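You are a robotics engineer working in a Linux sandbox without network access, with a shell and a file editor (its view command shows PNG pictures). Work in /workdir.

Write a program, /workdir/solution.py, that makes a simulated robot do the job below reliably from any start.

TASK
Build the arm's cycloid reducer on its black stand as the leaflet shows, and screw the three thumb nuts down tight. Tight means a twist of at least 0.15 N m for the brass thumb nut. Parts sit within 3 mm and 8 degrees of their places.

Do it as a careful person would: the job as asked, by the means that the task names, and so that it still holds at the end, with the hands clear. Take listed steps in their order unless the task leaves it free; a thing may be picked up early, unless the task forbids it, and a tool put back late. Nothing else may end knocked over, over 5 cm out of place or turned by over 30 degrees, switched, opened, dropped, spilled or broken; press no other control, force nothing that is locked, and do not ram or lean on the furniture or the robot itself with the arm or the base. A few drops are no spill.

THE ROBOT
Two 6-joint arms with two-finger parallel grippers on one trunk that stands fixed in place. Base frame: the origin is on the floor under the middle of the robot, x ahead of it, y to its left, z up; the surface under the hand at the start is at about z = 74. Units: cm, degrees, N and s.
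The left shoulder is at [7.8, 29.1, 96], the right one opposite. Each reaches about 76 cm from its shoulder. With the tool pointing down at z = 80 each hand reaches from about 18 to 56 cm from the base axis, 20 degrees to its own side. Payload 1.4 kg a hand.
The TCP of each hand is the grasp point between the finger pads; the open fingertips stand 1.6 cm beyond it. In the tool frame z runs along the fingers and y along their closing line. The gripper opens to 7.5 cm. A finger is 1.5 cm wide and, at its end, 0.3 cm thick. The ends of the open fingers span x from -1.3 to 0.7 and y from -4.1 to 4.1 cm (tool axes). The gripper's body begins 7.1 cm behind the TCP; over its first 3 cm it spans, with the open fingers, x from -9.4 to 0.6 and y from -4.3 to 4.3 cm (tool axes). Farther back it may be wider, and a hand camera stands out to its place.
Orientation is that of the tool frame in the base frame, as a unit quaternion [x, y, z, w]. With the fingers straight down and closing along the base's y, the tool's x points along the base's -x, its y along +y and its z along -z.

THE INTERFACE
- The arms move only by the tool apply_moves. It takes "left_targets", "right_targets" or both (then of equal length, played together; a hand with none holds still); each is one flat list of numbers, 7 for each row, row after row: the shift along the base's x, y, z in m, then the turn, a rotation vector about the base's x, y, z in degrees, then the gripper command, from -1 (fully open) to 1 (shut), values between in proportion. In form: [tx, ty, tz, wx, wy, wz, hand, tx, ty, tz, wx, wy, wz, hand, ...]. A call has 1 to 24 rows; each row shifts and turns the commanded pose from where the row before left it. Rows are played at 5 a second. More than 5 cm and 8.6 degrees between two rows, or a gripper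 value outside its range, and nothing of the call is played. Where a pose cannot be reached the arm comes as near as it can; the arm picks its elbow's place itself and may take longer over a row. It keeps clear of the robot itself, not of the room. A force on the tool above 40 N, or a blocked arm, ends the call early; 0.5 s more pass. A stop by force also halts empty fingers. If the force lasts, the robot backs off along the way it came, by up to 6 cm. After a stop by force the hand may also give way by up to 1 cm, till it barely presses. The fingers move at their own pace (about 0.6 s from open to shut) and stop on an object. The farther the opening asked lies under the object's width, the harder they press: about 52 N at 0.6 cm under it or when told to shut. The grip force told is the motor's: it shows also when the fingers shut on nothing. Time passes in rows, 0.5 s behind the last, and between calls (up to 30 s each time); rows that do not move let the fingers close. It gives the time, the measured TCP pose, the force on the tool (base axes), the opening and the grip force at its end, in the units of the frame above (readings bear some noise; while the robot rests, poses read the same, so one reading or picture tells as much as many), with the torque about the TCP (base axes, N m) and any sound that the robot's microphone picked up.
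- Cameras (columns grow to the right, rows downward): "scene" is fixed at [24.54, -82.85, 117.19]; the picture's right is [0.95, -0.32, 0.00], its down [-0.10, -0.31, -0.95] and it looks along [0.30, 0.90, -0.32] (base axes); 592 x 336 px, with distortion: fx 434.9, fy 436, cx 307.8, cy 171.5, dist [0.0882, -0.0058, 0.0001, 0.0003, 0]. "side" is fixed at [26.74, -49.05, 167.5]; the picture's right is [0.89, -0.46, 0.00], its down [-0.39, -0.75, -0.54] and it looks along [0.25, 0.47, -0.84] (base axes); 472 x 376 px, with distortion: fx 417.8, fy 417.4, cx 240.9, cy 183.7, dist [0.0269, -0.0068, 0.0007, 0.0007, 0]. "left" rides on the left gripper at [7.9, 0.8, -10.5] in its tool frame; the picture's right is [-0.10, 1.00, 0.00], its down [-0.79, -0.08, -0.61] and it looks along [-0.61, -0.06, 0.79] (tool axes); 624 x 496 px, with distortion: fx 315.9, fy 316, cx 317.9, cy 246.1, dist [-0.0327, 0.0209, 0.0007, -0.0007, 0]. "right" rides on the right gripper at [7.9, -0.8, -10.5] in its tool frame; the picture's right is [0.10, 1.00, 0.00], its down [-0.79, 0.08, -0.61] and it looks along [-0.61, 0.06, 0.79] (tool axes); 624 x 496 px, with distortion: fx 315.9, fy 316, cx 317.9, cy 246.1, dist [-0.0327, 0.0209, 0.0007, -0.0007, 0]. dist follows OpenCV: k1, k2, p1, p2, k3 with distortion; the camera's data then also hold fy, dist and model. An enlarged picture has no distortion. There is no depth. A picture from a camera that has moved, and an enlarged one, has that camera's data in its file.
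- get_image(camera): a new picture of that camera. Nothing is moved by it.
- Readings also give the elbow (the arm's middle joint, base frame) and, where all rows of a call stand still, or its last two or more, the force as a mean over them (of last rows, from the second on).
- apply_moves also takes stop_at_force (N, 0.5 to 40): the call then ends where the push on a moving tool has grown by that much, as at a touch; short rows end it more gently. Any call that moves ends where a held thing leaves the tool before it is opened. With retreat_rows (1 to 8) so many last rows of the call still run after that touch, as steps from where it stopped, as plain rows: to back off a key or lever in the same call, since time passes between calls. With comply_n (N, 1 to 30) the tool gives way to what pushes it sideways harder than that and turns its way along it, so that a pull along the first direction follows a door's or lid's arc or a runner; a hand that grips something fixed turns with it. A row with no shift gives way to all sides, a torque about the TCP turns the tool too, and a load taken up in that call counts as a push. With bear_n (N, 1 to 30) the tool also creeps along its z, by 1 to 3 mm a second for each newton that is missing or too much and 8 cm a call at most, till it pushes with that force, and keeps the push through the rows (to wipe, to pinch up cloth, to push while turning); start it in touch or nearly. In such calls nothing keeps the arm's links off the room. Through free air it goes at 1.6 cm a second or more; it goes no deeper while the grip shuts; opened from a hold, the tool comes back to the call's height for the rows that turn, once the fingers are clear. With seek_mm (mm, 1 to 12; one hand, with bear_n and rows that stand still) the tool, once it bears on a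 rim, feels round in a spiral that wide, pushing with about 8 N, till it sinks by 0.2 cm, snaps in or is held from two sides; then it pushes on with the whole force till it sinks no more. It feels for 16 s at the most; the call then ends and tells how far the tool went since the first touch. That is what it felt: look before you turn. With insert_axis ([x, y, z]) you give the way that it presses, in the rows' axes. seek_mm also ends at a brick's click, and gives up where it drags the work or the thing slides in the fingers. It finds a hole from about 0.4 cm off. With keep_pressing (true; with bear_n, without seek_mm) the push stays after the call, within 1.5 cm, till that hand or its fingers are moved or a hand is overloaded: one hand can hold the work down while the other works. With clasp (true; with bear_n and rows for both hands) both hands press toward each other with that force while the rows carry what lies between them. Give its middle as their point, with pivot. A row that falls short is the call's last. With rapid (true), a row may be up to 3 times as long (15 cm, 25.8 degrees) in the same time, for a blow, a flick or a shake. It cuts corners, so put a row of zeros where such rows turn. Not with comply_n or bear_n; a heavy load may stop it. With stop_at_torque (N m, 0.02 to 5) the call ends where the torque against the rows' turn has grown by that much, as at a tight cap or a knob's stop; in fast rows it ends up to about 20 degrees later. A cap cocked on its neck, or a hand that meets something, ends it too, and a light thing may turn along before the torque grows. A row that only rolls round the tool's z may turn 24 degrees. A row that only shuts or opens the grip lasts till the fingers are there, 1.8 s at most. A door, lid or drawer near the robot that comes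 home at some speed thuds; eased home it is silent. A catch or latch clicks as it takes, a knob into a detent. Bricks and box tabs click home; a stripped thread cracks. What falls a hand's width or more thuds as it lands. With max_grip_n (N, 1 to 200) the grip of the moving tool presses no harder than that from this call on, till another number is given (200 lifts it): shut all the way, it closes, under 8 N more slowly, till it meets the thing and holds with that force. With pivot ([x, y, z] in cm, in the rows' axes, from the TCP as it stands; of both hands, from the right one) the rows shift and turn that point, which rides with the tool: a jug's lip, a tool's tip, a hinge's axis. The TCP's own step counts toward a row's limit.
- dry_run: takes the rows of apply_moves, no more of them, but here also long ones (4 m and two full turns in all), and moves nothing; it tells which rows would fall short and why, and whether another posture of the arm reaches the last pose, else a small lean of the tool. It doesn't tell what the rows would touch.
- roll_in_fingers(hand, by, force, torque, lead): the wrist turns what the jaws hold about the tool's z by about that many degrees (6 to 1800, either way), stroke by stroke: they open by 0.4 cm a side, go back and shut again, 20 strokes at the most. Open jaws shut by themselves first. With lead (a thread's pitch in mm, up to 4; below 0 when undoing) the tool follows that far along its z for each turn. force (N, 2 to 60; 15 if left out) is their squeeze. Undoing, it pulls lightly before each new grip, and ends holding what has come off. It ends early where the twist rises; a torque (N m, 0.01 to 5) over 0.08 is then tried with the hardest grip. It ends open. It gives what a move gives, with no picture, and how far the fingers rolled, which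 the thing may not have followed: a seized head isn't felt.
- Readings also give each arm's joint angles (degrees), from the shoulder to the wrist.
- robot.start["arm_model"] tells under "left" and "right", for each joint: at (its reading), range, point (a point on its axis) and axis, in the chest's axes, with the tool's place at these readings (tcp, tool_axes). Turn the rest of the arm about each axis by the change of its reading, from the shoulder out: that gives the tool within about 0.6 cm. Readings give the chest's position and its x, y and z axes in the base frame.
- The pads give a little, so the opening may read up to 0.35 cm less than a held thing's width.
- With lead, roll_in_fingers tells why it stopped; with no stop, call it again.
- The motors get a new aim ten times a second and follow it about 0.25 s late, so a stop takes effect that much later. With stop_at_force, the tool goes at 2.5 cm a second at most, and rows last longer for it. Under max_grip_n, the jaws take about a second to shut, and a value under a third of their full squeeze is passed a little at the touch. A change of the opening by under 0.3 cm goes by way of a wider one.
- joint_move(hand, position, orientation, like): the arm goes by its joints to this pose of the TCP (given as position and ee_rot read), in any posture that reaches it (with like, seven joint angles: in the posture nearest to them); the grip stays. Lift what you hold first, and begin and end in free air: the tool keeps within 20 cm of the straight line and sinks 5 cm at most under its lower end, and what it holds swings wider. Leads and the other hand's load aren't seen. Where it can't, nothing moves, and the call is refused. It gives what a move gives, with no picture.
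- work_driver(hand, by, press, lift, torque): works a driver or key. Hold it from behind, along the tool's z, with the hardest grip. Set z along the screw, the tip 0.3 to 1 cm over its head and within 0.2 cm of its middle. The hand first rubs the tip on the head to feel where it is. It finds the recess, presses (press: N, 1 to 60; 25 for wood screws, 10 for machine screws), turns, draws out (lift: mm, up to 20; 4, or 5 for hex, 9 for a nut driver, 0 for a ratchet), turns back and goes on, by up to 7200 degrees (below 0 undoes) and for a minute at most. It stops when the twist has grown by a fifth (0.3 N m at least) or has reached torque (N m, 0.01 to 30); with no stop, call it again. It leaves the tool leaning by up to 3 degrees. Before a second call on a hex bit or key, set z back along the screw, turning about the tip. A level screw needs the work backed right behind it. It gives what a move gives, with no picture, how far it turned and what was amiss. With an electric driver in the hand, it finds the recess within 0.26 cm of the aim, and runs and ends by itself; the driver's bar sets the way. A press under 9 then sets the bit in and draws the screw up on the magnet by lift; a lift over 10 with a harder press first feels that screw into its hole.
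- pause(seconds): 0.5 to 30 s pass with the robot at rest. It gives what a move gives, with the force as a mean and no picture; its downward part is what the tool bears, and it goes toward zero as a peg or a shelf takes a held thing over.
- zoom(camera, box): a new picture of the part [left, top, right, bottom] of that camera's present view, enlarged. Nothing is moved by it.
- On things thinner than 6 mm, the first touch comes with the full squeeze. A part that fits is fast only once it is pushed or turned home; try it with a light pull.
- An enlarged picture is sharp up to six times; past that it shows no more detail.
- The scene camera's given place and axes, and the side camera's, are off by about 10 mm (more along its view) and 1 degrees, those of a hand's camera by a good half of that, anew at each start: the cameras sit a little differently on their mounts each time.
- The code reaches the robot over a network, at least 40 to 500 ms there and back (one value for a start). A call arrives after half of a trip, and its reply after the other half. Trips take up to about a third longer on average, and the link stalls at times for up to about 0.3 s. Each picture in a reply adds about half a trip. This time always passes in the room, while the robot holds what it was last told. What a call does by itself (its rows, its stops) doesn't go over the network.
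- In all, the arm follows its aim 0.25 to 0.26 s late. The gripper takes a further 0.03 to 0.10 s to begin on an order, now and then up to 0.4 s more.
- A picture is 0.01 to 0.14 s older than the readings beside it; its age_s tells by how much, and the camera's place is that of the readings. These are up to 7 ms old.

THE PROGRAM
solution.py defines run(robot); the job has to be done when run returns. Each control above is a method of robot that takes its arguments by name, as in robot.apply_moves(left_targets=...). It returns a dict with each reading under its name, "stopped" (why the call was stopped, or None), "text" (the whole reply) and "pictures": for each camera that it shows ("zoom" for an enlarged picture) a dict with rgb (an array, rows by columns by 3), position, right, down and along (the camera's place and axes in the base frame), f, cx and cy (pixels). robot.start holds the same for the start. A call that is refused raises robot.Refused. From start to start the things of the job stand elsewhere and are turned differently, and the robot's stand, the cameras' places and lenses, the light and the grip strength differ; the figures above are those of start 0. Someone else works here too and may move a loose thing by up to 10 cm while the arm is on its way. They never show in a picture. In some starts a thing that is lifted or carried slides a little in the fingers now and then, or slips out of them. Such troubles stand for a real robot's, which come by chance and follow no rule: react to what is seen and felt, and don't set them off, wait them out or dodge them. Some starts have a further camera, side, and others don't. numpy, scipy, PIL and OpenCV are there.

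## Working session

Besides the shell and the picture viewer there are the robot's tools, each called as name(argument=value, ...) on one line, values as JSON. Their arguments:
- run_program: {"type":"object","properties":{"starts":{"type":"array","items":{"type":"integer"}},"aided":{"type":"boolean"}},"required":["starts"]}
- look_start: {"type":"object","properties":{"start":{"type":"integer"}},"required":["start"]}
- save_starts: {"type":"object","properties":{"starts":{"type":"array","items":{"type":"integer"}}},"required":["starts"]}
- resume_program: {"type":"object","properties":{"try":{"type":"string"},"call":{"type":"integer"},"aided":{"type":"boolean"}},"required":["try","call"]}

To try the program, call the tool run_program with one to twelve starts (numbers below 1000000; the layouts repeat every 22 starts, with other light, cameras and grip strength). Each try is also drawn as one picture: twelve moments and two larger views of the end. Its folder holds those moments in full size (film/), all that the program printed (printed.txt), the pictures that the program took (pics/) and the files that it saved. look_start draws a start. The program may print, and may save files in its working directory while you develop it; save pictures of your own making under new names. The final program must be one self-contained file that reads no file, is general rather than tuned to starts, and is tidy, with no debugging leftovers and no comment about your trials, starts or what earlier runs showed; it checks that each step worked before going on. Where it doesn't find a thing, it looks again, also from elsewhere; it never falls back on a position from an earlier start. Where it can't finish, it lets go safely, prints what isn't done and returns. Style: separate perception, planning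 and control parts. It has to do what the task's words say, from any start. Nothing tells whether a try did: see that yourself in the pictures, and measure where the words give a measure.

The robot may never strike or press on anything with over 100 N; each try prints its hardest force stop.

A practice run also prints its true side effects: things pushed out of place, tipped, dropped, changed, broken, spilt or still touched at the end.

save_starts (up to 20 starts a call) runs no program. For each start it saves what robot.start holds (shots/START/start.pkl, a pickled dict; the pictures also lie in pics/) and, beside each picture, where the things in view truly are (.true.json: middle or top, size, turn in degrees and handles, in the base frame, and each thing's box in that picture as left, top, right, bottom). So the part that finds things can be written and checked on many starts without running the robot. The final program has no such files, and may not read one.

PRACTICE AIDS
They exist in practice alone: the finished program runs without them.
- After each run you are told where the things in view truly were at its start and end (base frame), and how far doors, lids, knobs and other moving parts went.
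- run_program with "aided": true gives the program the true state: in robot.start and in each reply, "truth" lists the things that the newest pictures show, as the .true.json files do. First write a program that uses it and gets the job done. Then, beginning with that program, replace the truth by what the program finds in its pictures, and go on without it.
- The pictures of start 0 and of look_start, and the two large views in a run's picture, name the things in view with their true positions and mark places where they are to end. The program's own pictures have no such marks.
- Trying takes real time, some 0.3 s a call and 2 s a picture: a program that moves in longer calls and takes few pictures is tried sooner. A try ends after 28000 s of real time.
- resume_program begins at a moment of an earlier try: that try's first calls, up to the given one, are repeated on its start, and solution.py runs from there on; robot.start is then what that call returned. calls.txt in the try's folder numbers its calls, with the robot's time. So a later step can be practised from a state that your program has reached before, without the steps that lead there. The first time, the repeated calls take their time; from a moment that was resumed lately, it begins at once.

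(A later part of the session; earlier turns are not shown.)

```bash
cd /workdir; mkdir -p v; cat > util.py <<'E'
import pickle, json, glob, numpy as np, cv2
def load(s): return pickle.load(open(f'shots/{s}/start.pkl','rb'))
def truth(s):
    out={}
    for f in glob.glob(f'shots/{s}/pics/*.true.json'):
        for t in json.load(open(f))['things']:
            out[(t['name'],tuple(t.get('centre',t.get('top',[]))))]=t
    return list(out.values())
def save(name,rgb,scale=1):
    if scale!=1: rgb=cv2.resize(rgb,None,fx=scale,fy=scale,interpolation=cv2.INTER_CUBIC)
    cv2.imwrite('/workdir/v/'+name+'.png',rgb[...,::-1] if rgb.ndim==3 else rgb)
def grid(ims,n):
    h=max(i.shape[0] for i in ims); w=max(i.shape[1] for i in ims)
    r=(len(ims)+n-1)//n
    o=np.zeros((r*h,n*w,3),np.uint8)
    for k,i in enumerate(ims):
        if i.ndim==2: i=np.dstack([i]*3)
        o[k//n*h:k//n*h+i.shape[0],k%n*w:k%n*w+i.shape[1]]=i
    return o
E
python -c "
from util import *
for s in range(22):
    d=load(s)
    print(s, list(d['pictures']), [v['rgb'].shape[:2] for v in d['pictures'].values()], d['left_position'], d['right_position'], d['chest position'], d['pictures']['scene']['position'],d['pictures']['left']['f'],d['pictures']['right']['f'])
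for s in range(22):
    print(s)
    T=truth(s)
    names=sorted(set(t['name'] for t in T))
    for n in names: print('   ',n,[(t.get('centre'),t['tilt']) if t['tilt'] else t.get('centre') for t in T if t['name']==n], [t['size'] for t in T if t['name']==n][0])
save('scenes0',grid([load(s)['pictures']['scene']['rgb'] for s in range(12)],3))
save('scenes1',grid([load(s)['pictures']['scene']['rgb'] for s in range(12,22)],3))
"
```

```text
0 ['scene', 'right', 'left', 'side'] [(336, 592), (496, 624), (496, 624), (376, 472)] [28.71, 17.28, 100.06] [24.85, -11.54, 102.33] [-0.01, -0.0, 96.0] [ 24.54 -82.85 117.19] 315.9 315.9
1 ['scene', 'right', 'left', 'side'] [(336, 592), (496, 624), (496, 624), (376, 472)] [25.69, 9.2, 100.14] [23.97, -48.76, 99.93] [0.0, 0.02, 96.0] [ 33.72 -70.6  157.16] 315.9 315.9
2 ['scene', 'right', 'left', 'side'] [(336, 592), (496, 624), (496, 624), (376, 472)] [32.62, 22.29, 100.09] [27.01, -3.42, 100.19] [0.01, -0.02, 96.0] [ 13.79 -75.06 131.96] 315.9 315.9
3 ['scene', 'right', 'left', 'side'] [(336, 592), (496, 624), (496, 624), (376, 472)] [28.35, 17.45, 100.07] [27.67, -44.25, 99.84] [0.01, 0.0, 96.01] [ 54.88 -93.56 126.15] 315.9 315.9
4 ['scene', 'right', 'left', 'side'] [(336, 592), (496, 624), (496, 624), (376, 472)] [30.04, 25.46, 100.07] [30.05, -39.45, 99.91] [-0.0, -0.03, 96.0] [ 27.28 -27.12 183.71] 315.9 315.9
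5 ['scene', 'right', 'left', 'side'] [(336, 592), (496, 624), (496, 624), (376, 472)] [30.05, 14.47, 100.11] [31.17, -12.27, 100.17] [0.01, 0.0, 96.0] [ 22.48 -83.12 109.71] 315.9 315.9
6 ['scene', 'right', 'left', 'side'] [(336, 592), (496, 624), (496, 624), (376, 472)] [27.2, -0.01, 100.28] [27.34, -27.97, 102.09] [-0.0, -0.0, 96.02] [ 53.72  52.16 157.27] 315.9 315.9
7 ['scene', 'right', 'left', 'side'] [(336, 592), (496, 624), (496, 624), (376, 472)] [30.46, 41.4, 100.11] [39.65, -29.76, 88.49] [-0.0, 0.02, 96.0] [ 77.9  -52.33 141.58] 315.9 315.9
8 ['scene', 'right', 'left', 'side'] [(336, 592), (496, 624), (496, 624), (376, 472)] [26.04, 8.57, 100.08] [28.26, -17.67, 100.14] [0.02, 0.01, 95.99] [ 12.06 -72.87 169.12] 315.9 315.9
9 ['scene', 'right', 'left', 'side'] [(336, 592), (496, 624), (496, 624), (376, 472)] [26.56, 6.73, 100.15] [28.39, -17.5, 100.07] [-0.01, -0.0, 96.0] [ 22.86 -93.47 129.18] 315.9 315.9
10 ['scene', 'right', 'left', 'side'] [(336, 592), (496, 624), (496, 624), (376, 472)] [31.6, 23.91, 100.08] [28.56, -43.15, 99.82] [-0.0, 0.0, 95.98] [ 37.44 -88.04 117.81] 315.9 315.9
11 ['scene', 'right', 'left', 'side'] [(336, 592), (496, 624), (496, 624), (376, 472)] [30.17, 14.29, 100.11] [28.96, -16.87, 100.07] [0.02, -0.0, 95.99] [ 30.3  -85.8  142.95] 315.9 315.9
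12 ['scene', 'right', 'left', 'side'] [(336, 592), (496, 624), (496, 624), (376, 472)] [29.34, 16.45, 100.15] [26.28, -7.6, 100.08] [-0.0, -0.01, 96.0] [ 15.86 -85.36 112.1 ] 315.9 315.9
13 ['scene', 'right', 'left', 'side'] [(336, 592), (496, 624), (496, 624), (376, 472)] [30.6, 12.92, 100.16] [29.34, -15.63, 100.09] [-0.01, -0.01, 96.01] [ 66.04  60.65 146.75] 315.9 315.9
14 ['scene', 'right', 'left', 'side'] [(336, 592), (496, 624), (496, 624), (376, 472)] [26.32, 45.91, 99.84] [29.97, -14.54, 100.16] [0.0, 0.01, 95.99] [ 18.74 -88.54 109.61] 315.9 315.9
15 ['scene', 'right', 'left', 'side'] [(336, 592), (496, 624), (496, 624), (376, 472)] [27.6, 44.22, 100.02] [28.1, -17.87, 100.11] [-0.01, -0.0, 96.0] [ 42.13 -90.96 119.6 ] 315.9 315.9
16 ['scene', 'right', 'left', 'side'] [(336, 592), (496, 624), (496, 624), (376, 472)] [26.34, 6.72, 100.08] [29.71, -14.93, 100.07] [0.0, 0.0, 95.99] [ 19.02 -75.14 138.67] 315.9 315.9
17 ['scene', 'right', 'left', 'side'] [(336, 592), (496, 624), (496, 624), (376, 472)] [30.29, 13.81, 100.1] [27.74, -44.26, 99.74] [-0.02, 0.0, 96.0] [ 12.68  75.56 138.9 ] 315.9 315.9
18 ['scene', 'right', 'left', 'side'] [(336, 592), (496, 624), (496, 624), (376, 472)] [30.53, 12.87, 100.06] [30.05, -14.33, 100.12] [-0.0, -0.01, 96.0] [ 19.26 -80.81 138.77] 315.9 315.9
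19 ['scene', 'right', 'left', 'side'] [(336, 592), (496, 624), (496, 624), (376, 472)] [32.2, 22.89, 100.07] [29.35, -41.12, 99.98] [0.01, 0.01, 96.02] [ 59.54 -82.88 122.73] 315.9 315.9
20 ['scene', 'right', 'left', 'side'] [(336, 592), (496, 624), (496, 624), (376, 472)] [28.44, 17.66, 100.12] [28.45, -43.0, 99.83] [-0.0, 0.0, 95.99] [ 26.22 -50.6  171.2 ] 315.9 315.9
21 ['scene', 'right', 'left', 'side'] [(336, 592), (496, 624), (496, 624), (376, 472)] [29.79, 14.89, 100.12] [27.46, -44.66, 100.01] [-0.0, -0.01, 96.01] [  48.93 -101.82  121.4 ] 315.9 315.9
0
    bronze roller [[33.9, 9.0, 74.9], [49.7, -18.8, 74.9], [49.5, -5.4, 74.9], [32.0, -17.4, 74.9], [53.7, -6.0, 74.9], [40.2, -20.6, 75.9], [36.8, 3.1, 74.9], [59.0, -1.7, 74.9]] [1.2, 1.2, 1.8]
    eccentric cam [[41.4, 19.0, 74.5]] [1.7, 1.7, 1.0]
    large black bearing [[46.6, 27.7, 74.5]] [4.2, 4.2, 1.1]
    lobed disc [[55.3, 38.6, 74.5]] [5.7, 5.8, 1.0]
    output flange [[35.5, 20.1, 76.1]] [4.8, 4.8, 4.3]
    reducer cover [[72.4, 19.7, 75.0]] [12.9, 11.5, 2.1]
    small red bearing [[26.5, -0.8, 74.5]] [2.6, 2.6, 1.0]
    white spacer [[51.5, -29.3, 74.9], [58.6, -18.6, 74.9]] [1.6, 1.6, 1.9]
1
    bronze roller [[51.1, -38.8, 74.9], [54.6, -16.6, 74.9], [70.2, -0.9, 74.9], [32.8, -24.6, 74.9], [42.9, -39.2, 74.9], [35.8, -21.2, 74.9], [68.8, -13.1, 74.9], [50.6, -27.6, 75.9]] [1.2, 1.2, 1.8]
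    eccentric cam [[48.5, 13.7, 74.5]] [1.7, 1.7, 1.0]
    large black bearing [[61.9, 11.2, 74.5]] [4.2, 4.2, 1.1]
    lobed disc [[38.4, -2.9, 74.5]] [5.7, 5.8, 1.0]
    output flange [[41.9, 19.0, 76.1]] [4.8, 4.8, 4.3]
    reducer cover [[62.5, 24.3, 75.0]] [12.9, 11.5, 2.1]
    small red bearing [[41.2, -10.4, 74.5]] [2.6, 2.6, 1.0]
    white spacer [[31.4, -16.6, 74.9], [30.9, -7.6, 74.9]] [1.6, 1.6, 1.9]
2
    bronze roller [[52.9, -14.1, 74.9], [51.8, -18.2, 74.9], [34.7, 4.0, 74.9], [62.3, -22.7, 74.9], [30.6, 15.0, 74.9], [57.8, 0.6, 74.9], [59.0, 21.6, 74.9], [52.6, -10.9, 74.9]] [1.2, 1.2, 1.8]
    eccentric cam [[22.0, 38.9, 74.5]] [1.7, 1.7, 1.0]
    large black bearing [[47.6, 36.4, 74.5]] [4.2, 4.2, 1.1]
    lobed disc [[30.8, 25.0, 74.5]] [5.7, 5.8, 1.0]
    output flange [[50.9, 27.3, 76.1]] [4.8, 4.8, 4.3]
    reducer cover [[68.4, 38.9, 75.0]] [12.9, 11.5, 2.1]
    small red bearing [[65.4, 27.0, 74.5]] [2.6, 2.6, 1.0]
    white spacer [[34.1, 18.6, 74.9], [37.1, 14.1, 74.9]] [1.6, 1.6, 1.9]
3
    bronze roller [[54.5, -23.4, 74.9], [24.0, -5.2, 74.9], [64.5, -5.4, 74.9], [60.0, -27.1, 74.9], [48.6, 22.9, 74.9], [47.1, -30.6, 74.9], [31.9, 12.0, 74.9], [35.0, -17.1, 74.9]] [1.2, 1.2, 1.8]
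    eccentric cam [[47.0, 32.3, 74.5]] [1.7, 1.7, 1.0]
    large black bearing [[35.7, 17.3, 74.5]] [4.2, 4.2, 1.1]
    lobed disc [[32.4, 36.7, 74.5]] [5.7, 5.8, 1.0]
    output flange [[61.7, 13.3, 76.1]] [4.8, 4.8, 4.3]
    reducer cover [[63.7, 26.5, 75.0]] [12.9, 11.5, 2.1]
    small red bearing [[42.8, 28.3, 74.5]] [2.6, 2.6, 1.0]
    white spacer [[59.0, -15.9, 74.9], [34.4, 1.1, 74.9]] [1.6, 1.6, 1.9]
4
    bronze roller [[65.2, -15.7, 74.9], [50.9, 22.8, 74.9], [64.4, -19.9, 74.9], [65.4, -1.9, 74.9], ([38.1, -29.2, 74.6], 90), [50.0, 27.7, 74.9], [40.3, -13.2, 75.9], [66.5, -26.6, 74.9]] [1.2, 1.2, 1.8]
    eccentric cam [[36.7, 0.5, 74.5]] [1.7, 1.7, 1.0]
    large black bearing [[56.4, 39.6, 74.5]] [4.2, 4.2, 1.1]
    lobed disc [[61.6, 19.3, 74.5]] [5.7, 5.8, 1.0]
    output flange [[38.6, 26.4, 76.1]] [4.8, 4.8, 4.3]
    reducer cover [[22.4, 18.4, 75.0]] [12.9, 11.5, 2.1]
    small red bearing [[35.3, 16.4, 74.5]] [2.6, 2.6, 1.0]
    white spacer [[49.4, -21.3, 74.9], [37.0, -5.3, 74.9]] [1.6, 1.6, 1.9]
5
    bronze roller [[25.1, -3.9, 74.9], [63.5, -24.4, 74.9], [31.2, -21.1, 74.9], [52.3, -6.1, 74.9], [60.4, -13.6, 74.9], [47.2, -22.7, 75.9], [45.8, -6.2, 74.9], [52.4, -15.0, 74.9]] [1.2, 1.2, 1.8]
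    eccentric cam [[33.5, 17.5, 74.5]] [1.7, 1.7, 1.0]
    large black bearing [[48.7, 45.0, 74.5]] [4.2, 4.2, 1.1]
    lobed disc [[62.8, 12.4, 74.5]] [5.7, 5.8, 1.0]
    output flange [[29.7, 9.9, 76.1]] [4.8, 4.8, 4.3]
    reducer cover [[53.1, 27.7, 75.0]] [12.9, 11.5, 2.1]
    small red bearing [[30.9, 1.4, 74.5]] [2.6, 2.6, 1.0]
    white spacer [[29.1, -6.8, 74.9], [36.7, -10.4, 74.9]] [1.6, 1.6, 1.9]
6
    bronze roller [[40.7, -42.8, 74.9], [58.5, -35.6, 74.9], ([35.7, -18.1, 74.6], 90), [27.0, -21.9, 74.9], [35.3, -37.9, 74.9], [56.4, -28.2, 74.9], [39.1, -57.1, 74.9], [42.5, -48.1, 74.9]] [1.2, 1.2, 1.8]
    eccentric cam [[65.1, 6.3, 74.5]] [1.7, 1.7, 1.0]
    large black bearing [[45.0, 2.2, 74.5]] [4.2, 4.2, 1.1]
    lobed disc [[33.9, -9.8, 74.5]] [5.7, 5.8, 1.0]
    output flange [[63.9, -8.4, 76.1]] [4.8, 4.8, 4.3]
    reducer cover [[77.3, -19.1, 75.0]] [12.9, 11.5, 2.1]
    small red bearing [[48.5, 11.2, 74.5]] [2.6, 2.6, 1.0]
    white spacer [[35.6, -27.3, 74.9], [39.0, -34.4, 74.9]] [1.6, 1.6, 1.9]
7
    bronze roller [[65.5, 22.6, 74.9], [60.0, 20.6, 75.9], [30.2, 18.1, 74.9], [60.3, 29.1, 74.9], [32.3, 10.2, 74.9], [30.7, 49.4, 74.9], [55.2, 16.4, 75.9], [46.3, 13.4, 74.9]] [1.2, 1.2, 1.8]
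    eccentric cam [[6.5, 47.8, 74.5]] [1.7, 1.7, 1.0]
    large black bearing [[47.8, 51.5, 74.5]] [4.2, 4.2, 1.1]
    lobed disc [[20.7, 44.9, 74.5]] [5.7, 5.8, 1.0]
    output flange [[14.1, 52.3, 76.1]] [4.8, 4.8, 4.3]
    reducer cover [[41.5, 66.9, 75.0]] [12.9, 11.5, 2.1]
    small red bearing [[32.9, 60.3, 74.5]] [2.6, 2.6, 1.0]
    white spacer [[27.8, 14.5, 74.9], [68.3, 27.6, 74.9]] [1.6, 1.6, 1.9]
8
    bronze roller [[48.9, -45.7, 74.9], ([47.1, -19.7, 74.6], 90), [56.5, -22.5, 74.9], [57.3, -40.0, 74.9], [39.8, -39.5, 74.9], [44.4, -23.5, 75.9], [27.4, -30.2, 74.9], [39.2, -34.9, 74.9]] [1.2, 1.2, 1.8]
    eccentric cam [[29.7, 16.8, 74.5]] [1.7, 1.7, 1.0]
    large black bearing [[54.2, 11.6, 74.5]] [4.2, 4.2, 1.1]
    lobed disc [[45.0, 15.9, 74.5]] [5.7, 5.8, 1.0]
    output flange [[74.7, -7.5, 76.1]] [4.8, 4.8, 4.3]
    reducer cover [[70.9, 7.9, 75.0]] [12.9, 11.5, 2.1]
    small red bearing [[44.4, 8.1, 74.5]] [2.6, 2.6, 1.0]
    white spacer [[33.9, -31.2, 74.9], [31.5, -18.6, 74.9]] [1.6, 1.6, 1.9]
9
    bronze roller [[46.2, -32.8, 75.9], [50.0, -40.7, 74.9], [36.2, -31.2, 74.9], [42.0, -10.6, 74.9], [53.9, 2.2, 74.9], [70.7, -16.7, 74.9], [37.1, -37.0, 74.9], [60.0, -30.6, 74.9]] [1.2, 1.2, 1.8]
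    eccentric cam [[43.0, 30.7, 74.5]] [1.7, 1.7, 1.0]
    large black bearing [[36.9, -7.0, 74.5]] [4.2, 4.2, 1.1]
    lobed disc [[72.1, 0.2, 74.5]] [5.7, 5.8, 1.0]
    output flange [[47.6, 9.9, 76.1]] [4.8, 4.8, 4.3]
    reducer cover [[65.9, 16.4, 75.0]] [12.9, 11.5, 2.1]
    small red bearing [[31.5, 16.8, 74.5]] [2.6, 2.6, 1.0]
    white spacer [[73.9, -12.4, 74.9], [36.2, -12.5, 74.9]] [1.6, 1.6, 1.9]
10
    bronze roller [[53.3, -20.7, 74.9], [61.5, -9.9, 74.9], [57.5, -21.3, 74.9], [67.5, -11.0, 74.9], [44.5, -32.7, 74.9], [36.7, 16.8, 74.9], [32.3, -4.8, 74.9], [41.5, -27.0, 74.9]] [1.2, 1.2, 1.8]
    eccentric cam [[67.1, 2.0, 74.5]] [1.7, 1.7, 1.0]
    large black bearing [[46.7, 38.7, 74.5]] [4.2, 4.2, 1.1]
    lobed disc [[27.8, 2.8, 74.5]] [5.7, 5.8, 1.0]
    output flange [[68.4, 8.3, 76.1]] [4.8, 4.8, 4.3]
    reducer cover [[70.1, 22.0, 75.0]] [12.9, 11.5, 2.1]
    small red bearing [[59.1, 9.7, 74.5]] [2.6, 2.6, 1.0]
    white spacer [[35.7, 11.6, 74.9], [70.6, -23.6, 74.9]] [1.6, 1.6, 1.9]
11
    bronze roller [[43.3, -10.7, 74.9], [51.7, -29.0, 75.9], [45.5, -38.9, 74.9], [61.0, -19.3, 74.9], [38.0, -13.5, 74.9], [68.1, -7.9, 74.9], [54.9, -24.2, 74.9], [63.8, -9.8, 74.9]] [1.2, 1.2, 1.8]
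    eccentric cam [[39.7, 9.2, 74.5]] [1.7, 1.7, 1.0]
    large black bearing [[57.0, 26.2, 74.5]] [4.2, 4.2, 1.1]
    lobed disc [[35.6, 16.1, 74.5]] [5.7, 5.8, 1.0]
    output flange [[47.7, 38.7, 76.1]] [4.8, 4.8, 4.3]
    reducer cover [[69.5, 28.8, 75.0]] [12.9, 11.5, 2.1]
    small red bearing [[49.1, 17.4, 74.5]] [2.6, 2.6, 1.0]
    white spacer [[68.0, -4.7, 74.9], [38.0, 2.2, 74.9]] [1.6, 1.6, 1.9]
12
    bronze roller [[53.1, -8.2, 74.9], [59.7, 4.9, 74.9], [27.4, -29.8, 74.9], [37.3, 14.7, 74.9], [43.8, 22.2, 74.9], [60.0, -7.8, 74.9], [33.2, -24.8, 74.9], [54.2, -17.1, 74.9]] [1.2, 1.2, 1.8]
    eccentric cam [[32.6, 5.1, 74.5]] [1.7, 1.7, 1.0]
    large black bearing [[55.7, 23.6, 74.5]] [4.2, 4.2, 1.1]
    lobed disc [[25.7, 26.0, 74.5]] [5.7, 5.8, 1.0]
    output flange [[76.6, 15.0, 76.1]] [4.8, 4.8, 4.3]
    reducer cover [[46.2, 47.7, 75.0]] [12.9, 11.5, 2.1]
    small red bearing [[32.3, 26.8, 74.5]] [2.6, 2.6, 1.0]
    white spacer [[34.0, 1.0, 74.9], [66.3, -2.2, 74.9]] [1.6, 1.6, 1.9]
13
    bronze roller [([44.5, 22.9, 74.6], 90), [36.9, 11.0, 74.9], [36.5, 1.0, 74.9], [46.3, -11.6, 75.9], [33.1, 14.2, 74.9], [56.5, -8.6, 74.9], [58.9, 11.7, 74.9], [62.0, 4.6, 74.9]] [1.2, 1.2, 1.8]
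    eccentric cam [[35.3, -3.1, 74.5]] [1.7, 1.7, 1.0]
    large black bearing [[30.1, 20.0, 74.5]] [4.2, 4.2, 1.1]
    lobed disc [[48.9, 21.6, 74.5]] [5.7, 5.8, 1.0]
    output flange [[26.5, 11.7, 76.1]] [4.8, 4.8, 4.3]
    reducer cover [[67.1, 21.6, 75.0]] [12.9, 11.5, 2.1]
    small red bearing [[55.0, -4.4, 74.5]] [2.6, 2.6, 1.0]
    white spacer [[41.9, -5.5, 74.9], [66.6, -8.9, 74.9]] [1.6, 1.6, 1.9]
14
    bronze roller [[59.0, -31.2, 74.9], [49.5, -38.6, 74.9], [37.6, -12.9, 74.9], ([48.4, 5.5, 74.6], 90), [46.8, -8.7, 74.9], [50.5, -31.8, 74.9], [60.2, -14.3, 74.9], [46.6, 2.2, 74.9]] [1.2, 1.2, 1.8]
    eccentric cam [[51.0, 29.9, 74.5]] [1.7, 1.7, 1.0]
    large black bearing [[43.7, 38.1, 74.5]] [4.2, 4.2, 1.1]
    lobed disc [[34.6, 5.5, 74.5]] [5.7, 5.8, 1.0]
    output flange [[72.2, 32.3, 76.1]] [4.8, 4.8, 4.3]
    reducer cover [[75.6, 17.0, 75.0]] [12.9, 11.5, 2.1]
    small red bearing [[50.4, 20.9, 74.5]] [2.6, 2.6, 1.0]
    white spacer [[59.4, -35.9, 74.9], [36.2, -23.3, 74.9]] [1.6, 1.6, 1.9]
15
    bronze roller [[65.8, -3.0, 74.9], [54.6, -25.2, 74.9], [61.8, 1.2, 74.9], [65.8, -15.7, 74.9], ([43.6, 16.4, 74.6], 90), [37.4, -1.9, 74.9], [54.7, -19.8, 74.9], [56.7, -33.2, 74.9]] [1.2, 1.2, 1.8]
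    eccentric cam [[35.8, 3.0, 74.5]] [1.7, 1.7, 1.0]
    large black bearing [[29.6, 12.4, 74.5]] [4.2, 4.2, 1.1]
    lobed disc [[45.1, 42.0, 74.5]] [5.7, 5.8, 1.0]
    output flange [[43.9, 26.5, 76.1]] [4.8, 4.8, 4.3]
    reducer cover [[67.1, 31.9, 75.0]] [12.9, 11.5, 2.1]
    small red bearing [[62.1, 9.4, 74.5]] [2.6, 2.6, 1.0]
    white spacer [[60.5, -22.4, 74.9], [59.1, -10.6, 74.9]] [1.6, 1.6, 1.9]
16
    bronze roller [[33.9, -23.6, 74.9], [61.2, -26.4, 74.9], [51.1, -9.2, 74.9], ([46.9, -4.7, 74.6], 90), [20.4, -17.1, 74.9], [49.3, -12.9, 74.9], [52.6, -14.3, 74.9], [62.1, -12.1, 74.9]] [1.2, 1.2, 1.8]
    eccentric cam [[61.1, -8.2, 74.5]] [1.7, 1.7, 1.0]
    large black bearing [[46.1, 24.6, 74.5]] [4.2, 4.2, 1.1]
    lobed disc [[55.9, 21.6, 74.5]] [5.7, 5.8, 1.0]
    output flange [[53.1, 38.5, 76.1]] [4.8, 4.8, 4.3]
    reducer cover [[27.5, 16.6, 75.0]] [12.9, 11.5, 2.1]
    small red bearing [[25.3, 34.4, 74.5]] [2.6, 2.6, 1.0]
    white spacer [[64.4, -17.0, 74.9], [62.5, 10.8, 74.9]] [1.6, 1.6, 1.9]
17
    bronze roller [[56.7, -18.7, 74.9], [60.9, -18.2, 74.9], [61.4, 10.0, 74.9], [42.4, -4.8, 74.9], [66.1, -7.7, 74.9], [30.8, -20.3, 74.9], [37.5, -4.2, 74.9], [42.2, -9.1, 75.9]] [1.2, 1.2, 1.8]
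    eccentric cam [[36.8, 28.4, 74.5]] [1.7, 1.7, 1.0]
    large black bearing [[50.5, 41.4, 74.5]] [4.2, 4.2, 1.1]
    lobed disc [[55.4, 25.0, 74.5]] [5.7, 5.8, 1.0]
    output flange [[31.1, 32.4, 76.1]] [4.8, 4.8, 4.3]
    reducer cover [[31.5, 9.2, 75.0]] [12.9, 11.5, 2.1]
    small red bearing [[66.1, 8.3, 74.5]] [2.6, 2.6, 1.0]
    white spacer [[66.5, -2.8, 74.9], [53.7, -23.1, 74.9]] [1.6, 1.6, 1.9]
18
    bronze roller [[39.6, -29.0, 74.9], [68.4, -21.0, 74.9], [37.3, -33.5, 74.9], [55.9, -32.3, 74.9], [59.8, -15.7, 74.9], [45.3, -28.1, 75.9], [62.5, -36.8, 74.9], [59.2, -35.4, 74.9]] [1.2, 1.2, 1.8]
    eccentric cam [[44.8, 27.4, 74.5]] [1.7, 1.7, 1.0]
    large black bearing [[50.5, 19.2, 74.5]] [4.2, 4.2, 1.1]
    lobed disc [[70.2, -11.0, 74.5]] [5.7, 5.8, 1.0]
    output flange [[32.7, 29.1, 76.1]] [4.8, 4.8, 4.3]
    reducer cover [[66.4, 16.2, 75.0]] [12.9, 11.5, 2.1]
    small red bearing [[28.4, 7.2, 74.5]] [2.6, 2.6, 1.0]
    white spacer [[38.7, -3.1, 74.9], [56.2, -18.1, 74.9]] [1.6, 1.6, 1.9]
19
    bronze roller [[67.8, -9.1, 74.9], [30.4, -5.4, 74.9], [32.4, 18.9, 74.9], [37.3, 1.1, 74.9], [46.3, 25.4, 74.9], [26.8, 3.5, 74.9], [54.9, -19.0, 74.9], [30.1, 9.0, 74.9]] [1.2, 1.2, 1.8]
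    eccentric cam [[44.4, 39.5, 74.5]] [1.7, 1.7, 1.0]
    large black bearing [[36.0, 11.4, 74.5]] [4.2, 4.2, 1.1]
    lobed disc [[43.3, 46.8, 74.5]] [5.7, 5.8, 1.0]
    output flange [[63.1, 8.7, 76.1]] [4.8, 4.8, 4.3]
    reducer cover [[77.1, 19.9, 75.0]] [12.9, 11.5, 2.1]
    small red bearing [[54.4, 42.7, 74.5]] [2.6, 2.6, 1.0]
    white spacer [[32.4, -10.4, 74.9], [48.5, 0.7, 74.9]] [1.6, 1.6, 1.9]
20
    bronze roller [[58.9, 17.1, 74.9], [57.3, -6.9, 74.9], [54.0, -9.4, 74.9], ([58.9, 1.0, 74.6], 90), [40.2, -4.0, 74.9], [54.0, -24.8, 74.9], [51.8, -13.4, 74.9], [69.3, -17.1, 74.9]] [1.2, 1.2, 1.8]
    eccentric cam [[43.4, 20.1, 74.5]] [1.7, 1.7, 1.0]
    large black bearing [[40.0, 40.5, 74.5]] [4.2, 4.2, 1.1]
    lobed disc [[32.9, 25.0, 74.5]] [5.7, 5.8, 1.0]
    output flange [[43.3, 30.4, 76.1]] [4.8, 4.8, 4.3]
    reducer cover [[70.3, 19.3, 75.0]] [12.9, 11.5, 2.1]
    small red bearing [[50.6, 19.4, 74.5]] [2.6, 2.6, 1.0]
    white spacer [[36.3, 19.0, 74.9], [57.4, -15.0, 74.9]] [1.6, 1.6, 1.9]
21
    bronze roller [[42.3, 9.0, 74.9], [48.4, 12.0, 74.9], [66.1, -10.0, 74.9], [40.1, -12.7, 74.9], [69.3, -0.7, 74.9], [48.1, 16.1, 74.9], [54.4, -37.8, 74.9], [63.9, 6.6, 74.9]] [1.2, 1.2, 1.8]
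    eccentric cam [[42.5, 2.8, 74.5]] [1.7, 1.7, 1.0]
    large black bearing [[31.2, 8.5, 74.5]] [4.2, 4.2, 1.1]
    lobed disc [[40.5, 28.3, 74.5]] [5.7, 5.8, 1.0]
    output flange [[51.1, 21.7, 76.1]] [4.8, 4.8, 4.3]
    reducer cover [[68.9, 28.2, 75.0]] [12.9, 11.5, 2.1]
    small red bearing [[67.9, 6.8, 74.5]] [2.6, 2.6, 1.0]
    white spacer [[61.2, -12.6, 74.9], [69.2, -24.9, 74.9]] [1.6, 1.6, 1.9]
```

View /workdir/v/scenes0.png

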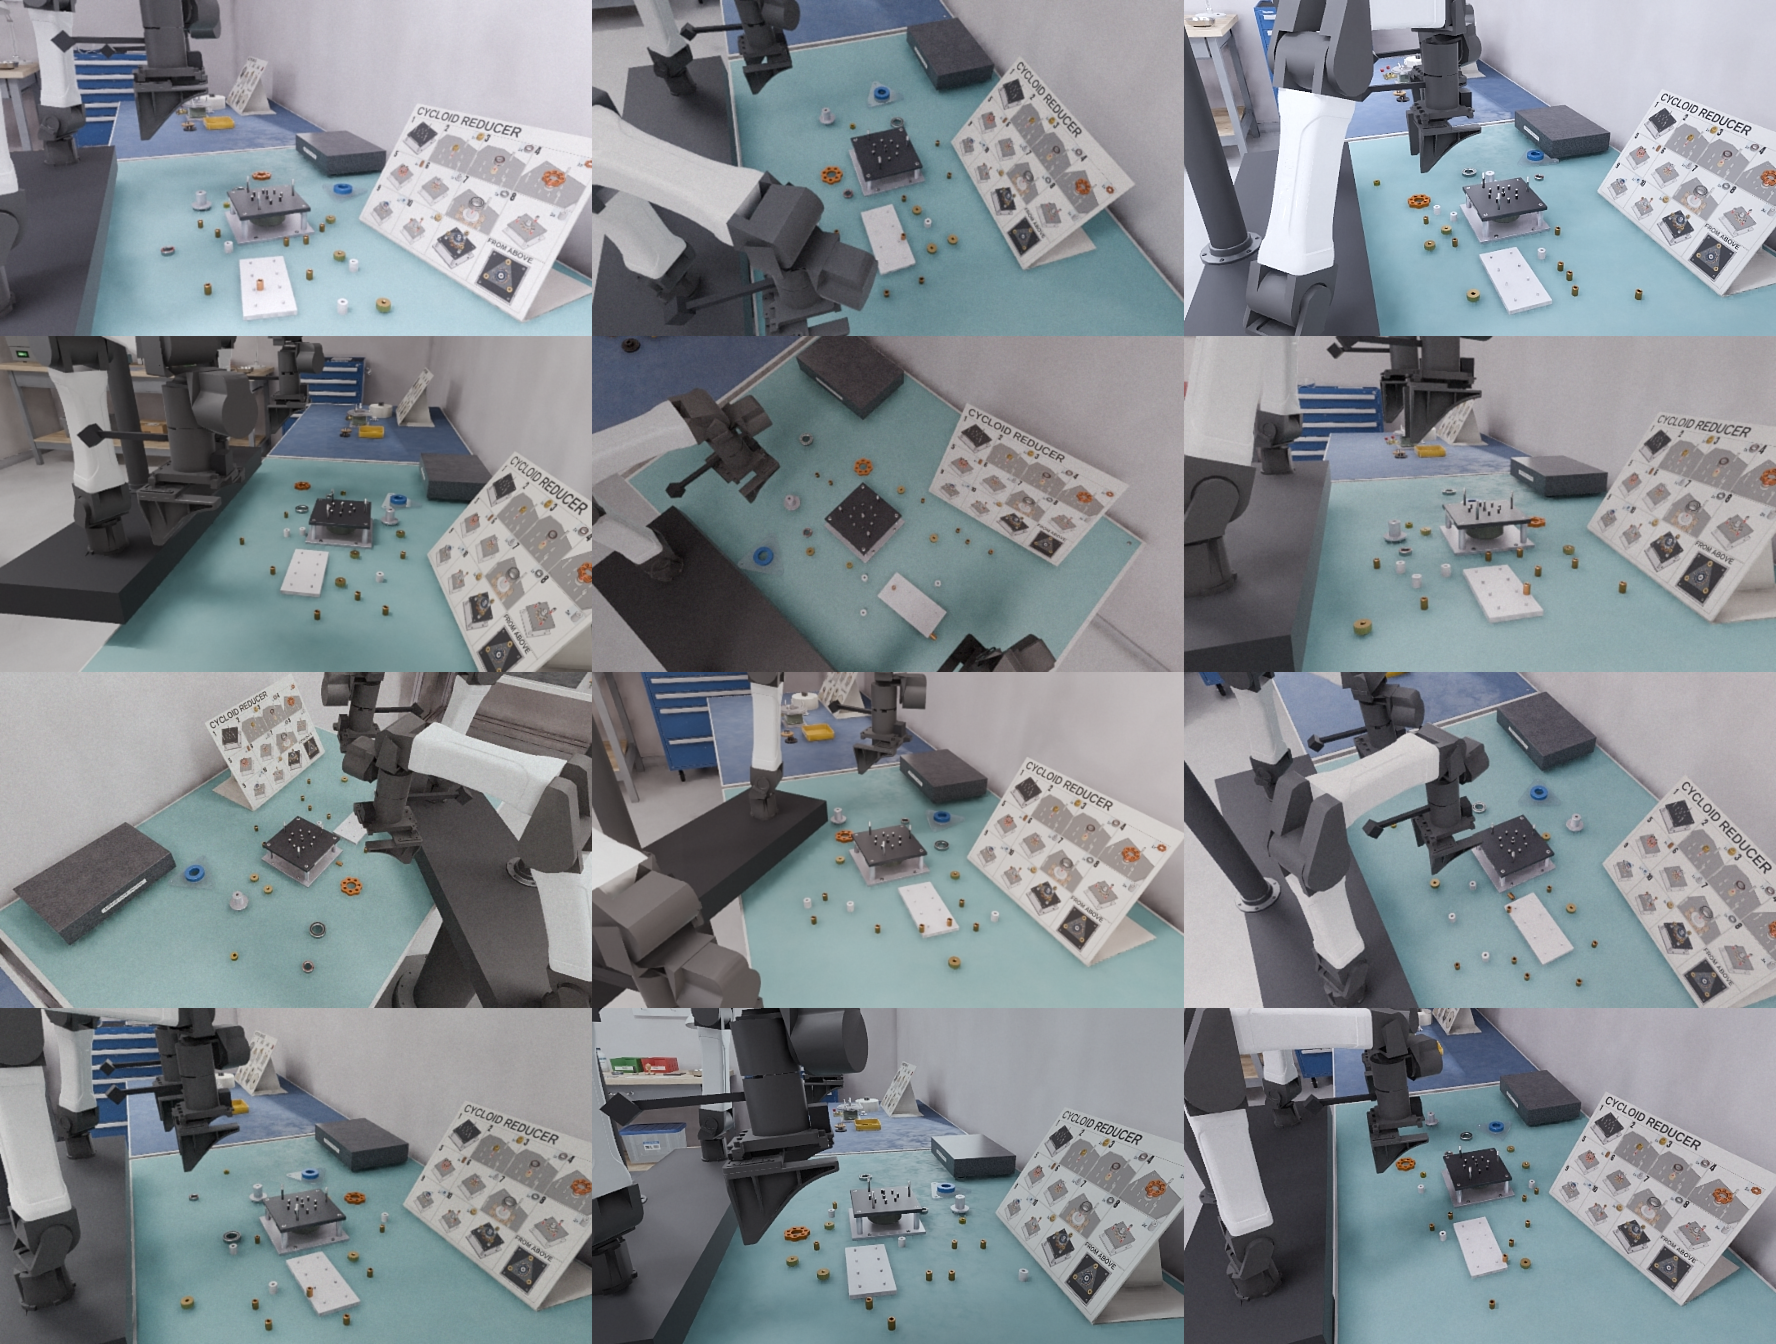

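```bash
cd /workdir; cat > solution.py <<'E'
import numpy as np
def run(robot):
    for box in [(350,95,592,336),(380,110,480,190),(450,120,550,200),(500,130,592,210),(360,150,460,230),(420,170,520,250),(480,190,580,270),(400,200,500,280),(460,230,560,310),(215,165,325,250)]:
        r=robot.zoom(camera='scene',box=list(box))
        print(r['text'], {k:(v if k!='rgb' else v.shape) for k,v in r['pictures']['zoom'].items()})
    r=robot.zoom(camera='side',box=[175,130,270,220])
    r=robot.zoom(camera='side',box=[240,90,320,155])
    r=robot.zoom(camera='left',box=[300,100,510,280])
    print(r.get('truth'))
E
```

```text
(no output)
```

run_program(starts=[0], aided=true)

```text
start 0: the program ran to its end; ended at 4 s after 13 calls; force stops 0; side effects: none; picture: runs/003_start0/film.png
truly, at the start (base frame, cm): eccentric cam middle [41.4, 19.0, 74.5], turned 7.0 degrees; small red bearing middle [26.5, -0.8, 74.5], turned 127.0 degrees; lobed disc middle [55.3, 38.6, 74.5], turned -25.0 degrees; bronze roller middle [33.9, 9.0, 74.9], turned 54.0 degrees; bronze roller middle [49.7, -18.8, 74.9], turned -14.0 degrees; bronze roller middle [49.5, -5.4, 74.9], turned -179.0 degrees; bronze roller middle [32.0, -17.4, 74.9], turned -54.0 degrees; bronze roller middle [53.7, -6.0, 74.9], turned -45.0 degrees; bronze roller middle [40.2, -20.6, 75.9], turned -166.0 degrees; bronze roller middle [36.8, 3.1, 74.9], turned 52.0 degrees; bronze roller middle [59.0, -1.7, 74.9], turned -89.0 degrees; output flange middle [35.5, 20.1, 76.1], turned 113.0 degrees; large black bearing middle [46.6, 27.7, 74.5], turned -23.0 degrees; reducer cover middle [72.4, 19.7, 75.0], turned 25.0 degrees; white spacer middle [51.5, -29.3, 74.9], turned -133.0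 degrees; white spacer middle [58.6, -18.6, 74.9], turned 95.0 degrees
truly, at the end (base frame, cm): eccentric cam middle [41.4, 19.0, 74.5], turned 7.0 degrees; small red bearing middle [26.5, -0.8, 74.5], turned 127.0 degrees; lobed disc middle [55.3, 38.6, 74.5], turned -25.0 degrees; bronze roller middle [33.9, 9.0, 74.9], turned 54.0 degrees; bronze roller middle [49.7, -18.8, 74.9], turned -14.0 degrees; bronze roller middle [49.5, -5.4, 74.9], turned -179.0 degrees; bronze roller middle [32.0, -17.4, 74.9], turned -54.0 degrees; bronze roller middle [53.7, -6.0, 74.9], turned -45.0 degrees; bronze roller middle [40.2, -20.6, 75.9], turned -166.0 degrees; bronze roller middle [36.8, 3.1, 74.9], turned 52.0 degrees; bronze roller middle [59.0, -1.7, 74.9], turned -89.0 degrees; output flange middle [35.5, 20.1, 76.1], turned 113.0 degrees; large black bearing middle [46.6, 27.7, 74.5], turned -23.0 degrees; reducer cover middle [72.4, 19.7, 75.0], turned 25.0 degrees; white spacer middle [51.5, -29.3, 74.9], turned -133.0 degrees; white spacer middle [58.6, -18.6, 74.9], turned 95.0 degrees
 0.061, 'rgb': (335, 592, 3)}
3.96 times; it has an f, cx and cy of its own {'position': array([ 24.54, -82.85, 117.19]), 'right': array([ 0.9471, -0.321 ,  0.    ]), 'down': array([-0.1038, -0.3062, -0.9463]), 'along': array([ 0.3038,  0.8962, -0.3233]), 'f': 1721.5, 'cx': 444.9, 'cy': 25.6, 'age_s': 0.105, 'rgb': (335, 592, 3)}
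[{'name': 'eccentric cam', 'centre': [41.4, 19.0, 74.5], 'size': [1.7, 1.7, 1.0], 'yaw': 7.0, 'tilt': 0, 'foot_top_z': [74.0, 75.0]}, {'name': 'small red bearing', 'centre': [26.5, -0.8, 74.5], 'size': [2.6, 2.6, 1.0], 'yaw': 127.0, 'tilt': 0, 'foot_top_z': [74.0, 75.0]}, {'name': 'lobed disc', 'centre': [55.3, 38.6, 74.5], 'size': [5.7, 5.8, 1.0], 'yaw': -25.0, 'tilt': 0, 'foot_top_z': [74.0, 75.0]}, {'name': 'bronze roller', 'centre': [33.9, 9.0, 74.9], 'size': [1.2, 1.2, 1.8], 'yaw': 54.0, 'tilt': 0, 'foot_top_z': [74.0, 75.8]}, {'name': 'bronze roller', 'centre': [49.7, -18.8, 74.9], 'size': [1.2, 1.2, 1.8], 'yaw': -14.0, 'tilt': 0, 'foot_top_z': [74.0, 75.8]}, {'name': 'bronze roller', 'centre': [49.5, -5.4, 74.9], 'size': [1.2, 1.2, 1.8], 'yaw': -179.0, 'tilt': 0, 'foot_top_z': [74.0, 75.8]}, {'name': 'bronze roller', 'centre': [32.0, -17.4, 74.9], 'size': [1.2, 1.2, 1.8], 'yaw': -54.0, 'tilt': 0, 'foot_top_z': [74.0, 75.8]}, {'name': 'bronze roller', 'centre': [53.7, -6.0, 74.9], 'size': [1.2, 1.2, 1.8], 'yaw': -45.0, 'tilt': 0, 'foot_top_z': [74.0, 75.8]}, {'name': 'bronze roller', 'centre': [40.2, -20.6, 75.9], 'size': [1.2, 1.2, 1.8], 'yaw': -166.0, 'tilt': 0, 'foot_top_z': [75.0, 76.8]}, {'name': 'bronze roller', 'centre': [36.8, 3.1, 74.9], 'size': [1.2, 1.2, 1.8], 'yaw': 52.0, 'tilt': 0, 'foot_top_z': [74.0, 75.8]}, {'name': 'bronze roller', 'centre': [59.0, -1.7, 74.9], 'size': [1.2, 1.2, 1.8], 'yaw': -89.0, 'tilt': 0, 'foot_top_z': [74.0, 75.8]}, {'name': 'output flange', 'centre': [35.5, 20.1, 76.1], 'size': [4.8, 4.8, 4.3], 'yaw': 113.0, 'tilt': 0, 'foot_top_z': [74.0, 78.3]}, {'name': 'large black bearing', 'centre': [46.6, 27.7, 74.5], 'size': [4.2, 4.2, 1.1], 'yaw': -23.0, 'tilt': 0, 'foot_top_z': [74.0, 75.1]}, {'name': 'reducer cover', 'centre': [72.4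, 19.7, 75.0], 'size': [12.9, 11.5, 2.1], 'yaw': 25.0, 'tilt': 0, 'foot_top_z': [74.0, 76.1]}, {'name': 'white spacer', 'centre': [51.5, -29.3, 74.9], 'size': [1.6, 1.6, 1.9], 'yaw': -133.0, 'tilt': 0, 'foot_top_z': [74.0, 75.9]}, {'name': 'white spacer', 'centre': [58.6, -18.6, 74.9], 'size': [1.6, 1.6, 1.9], 'yaw': 95.0, 'tilt': 0, 'foot_top_z': [74.0, 75.9]}]
```

```bash
cd /workdir; ls runs/003_start0 runs/003_start0/*/; cat runs/003_start0/calls.txt; python -c "
from util import *
fs=sorted(glob.glob('runs/003_start0/pics/*zoom*.png'))
ims=[cv2.imread(f)[...,::-1] for f in fs]
save('z0',grid(ims[:9],3))
save('z1',grid(ims[9:],2))
"
```

```text
runs/003_start0:
calls.txt
film
film.png
pics
printed.txt
solution.py

runs/003_start0/film/:
00_0s.png
01_0s.png
02_0s.png
03_0s.png
04_0s.png
05_0s.png
06_4s.png
07_4s.png
08_4s.png
09_4s.png
10_4s.png
11_4s.png

runs/003_start0/pics/:
000_left.json
000_left.png
000_right.json
000_right.png
000_scene.json
000_scene.png
000_side.json
000_side.png
001_zoom.json
001_zoom.png
002_zoom.json
002_zoom.png
003_zoom.json
003_zoom.png
004_zoom.json
004_zoom.png
005_zoom.json
005_zoom.png
006_zoom.json
006_zoom.png
007_zoom.json
007_zoom.png
008_zoom.json
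008_zoom.png
009_zoom.json
009_zoom.png
010_zoom.json
010_zoom.png
011_zoom.json
011_zoom.png
012_zoom.json
012_zoom.png
013_zoom.json
013_zoom.png
1 0.2 s zoom
2 0.5 s zoom
3 0.8 s zoom
4 1.1 s zoom
5 1.4 s zoom
6 1.7 s zoom
7 2.0 s zoom
8 2.3 s zoom
9 2.6 s zoom
10 3.0 s zoom
11 3.3 s zoom
12 3.6 s zoom
13 3.9 s zoom
```

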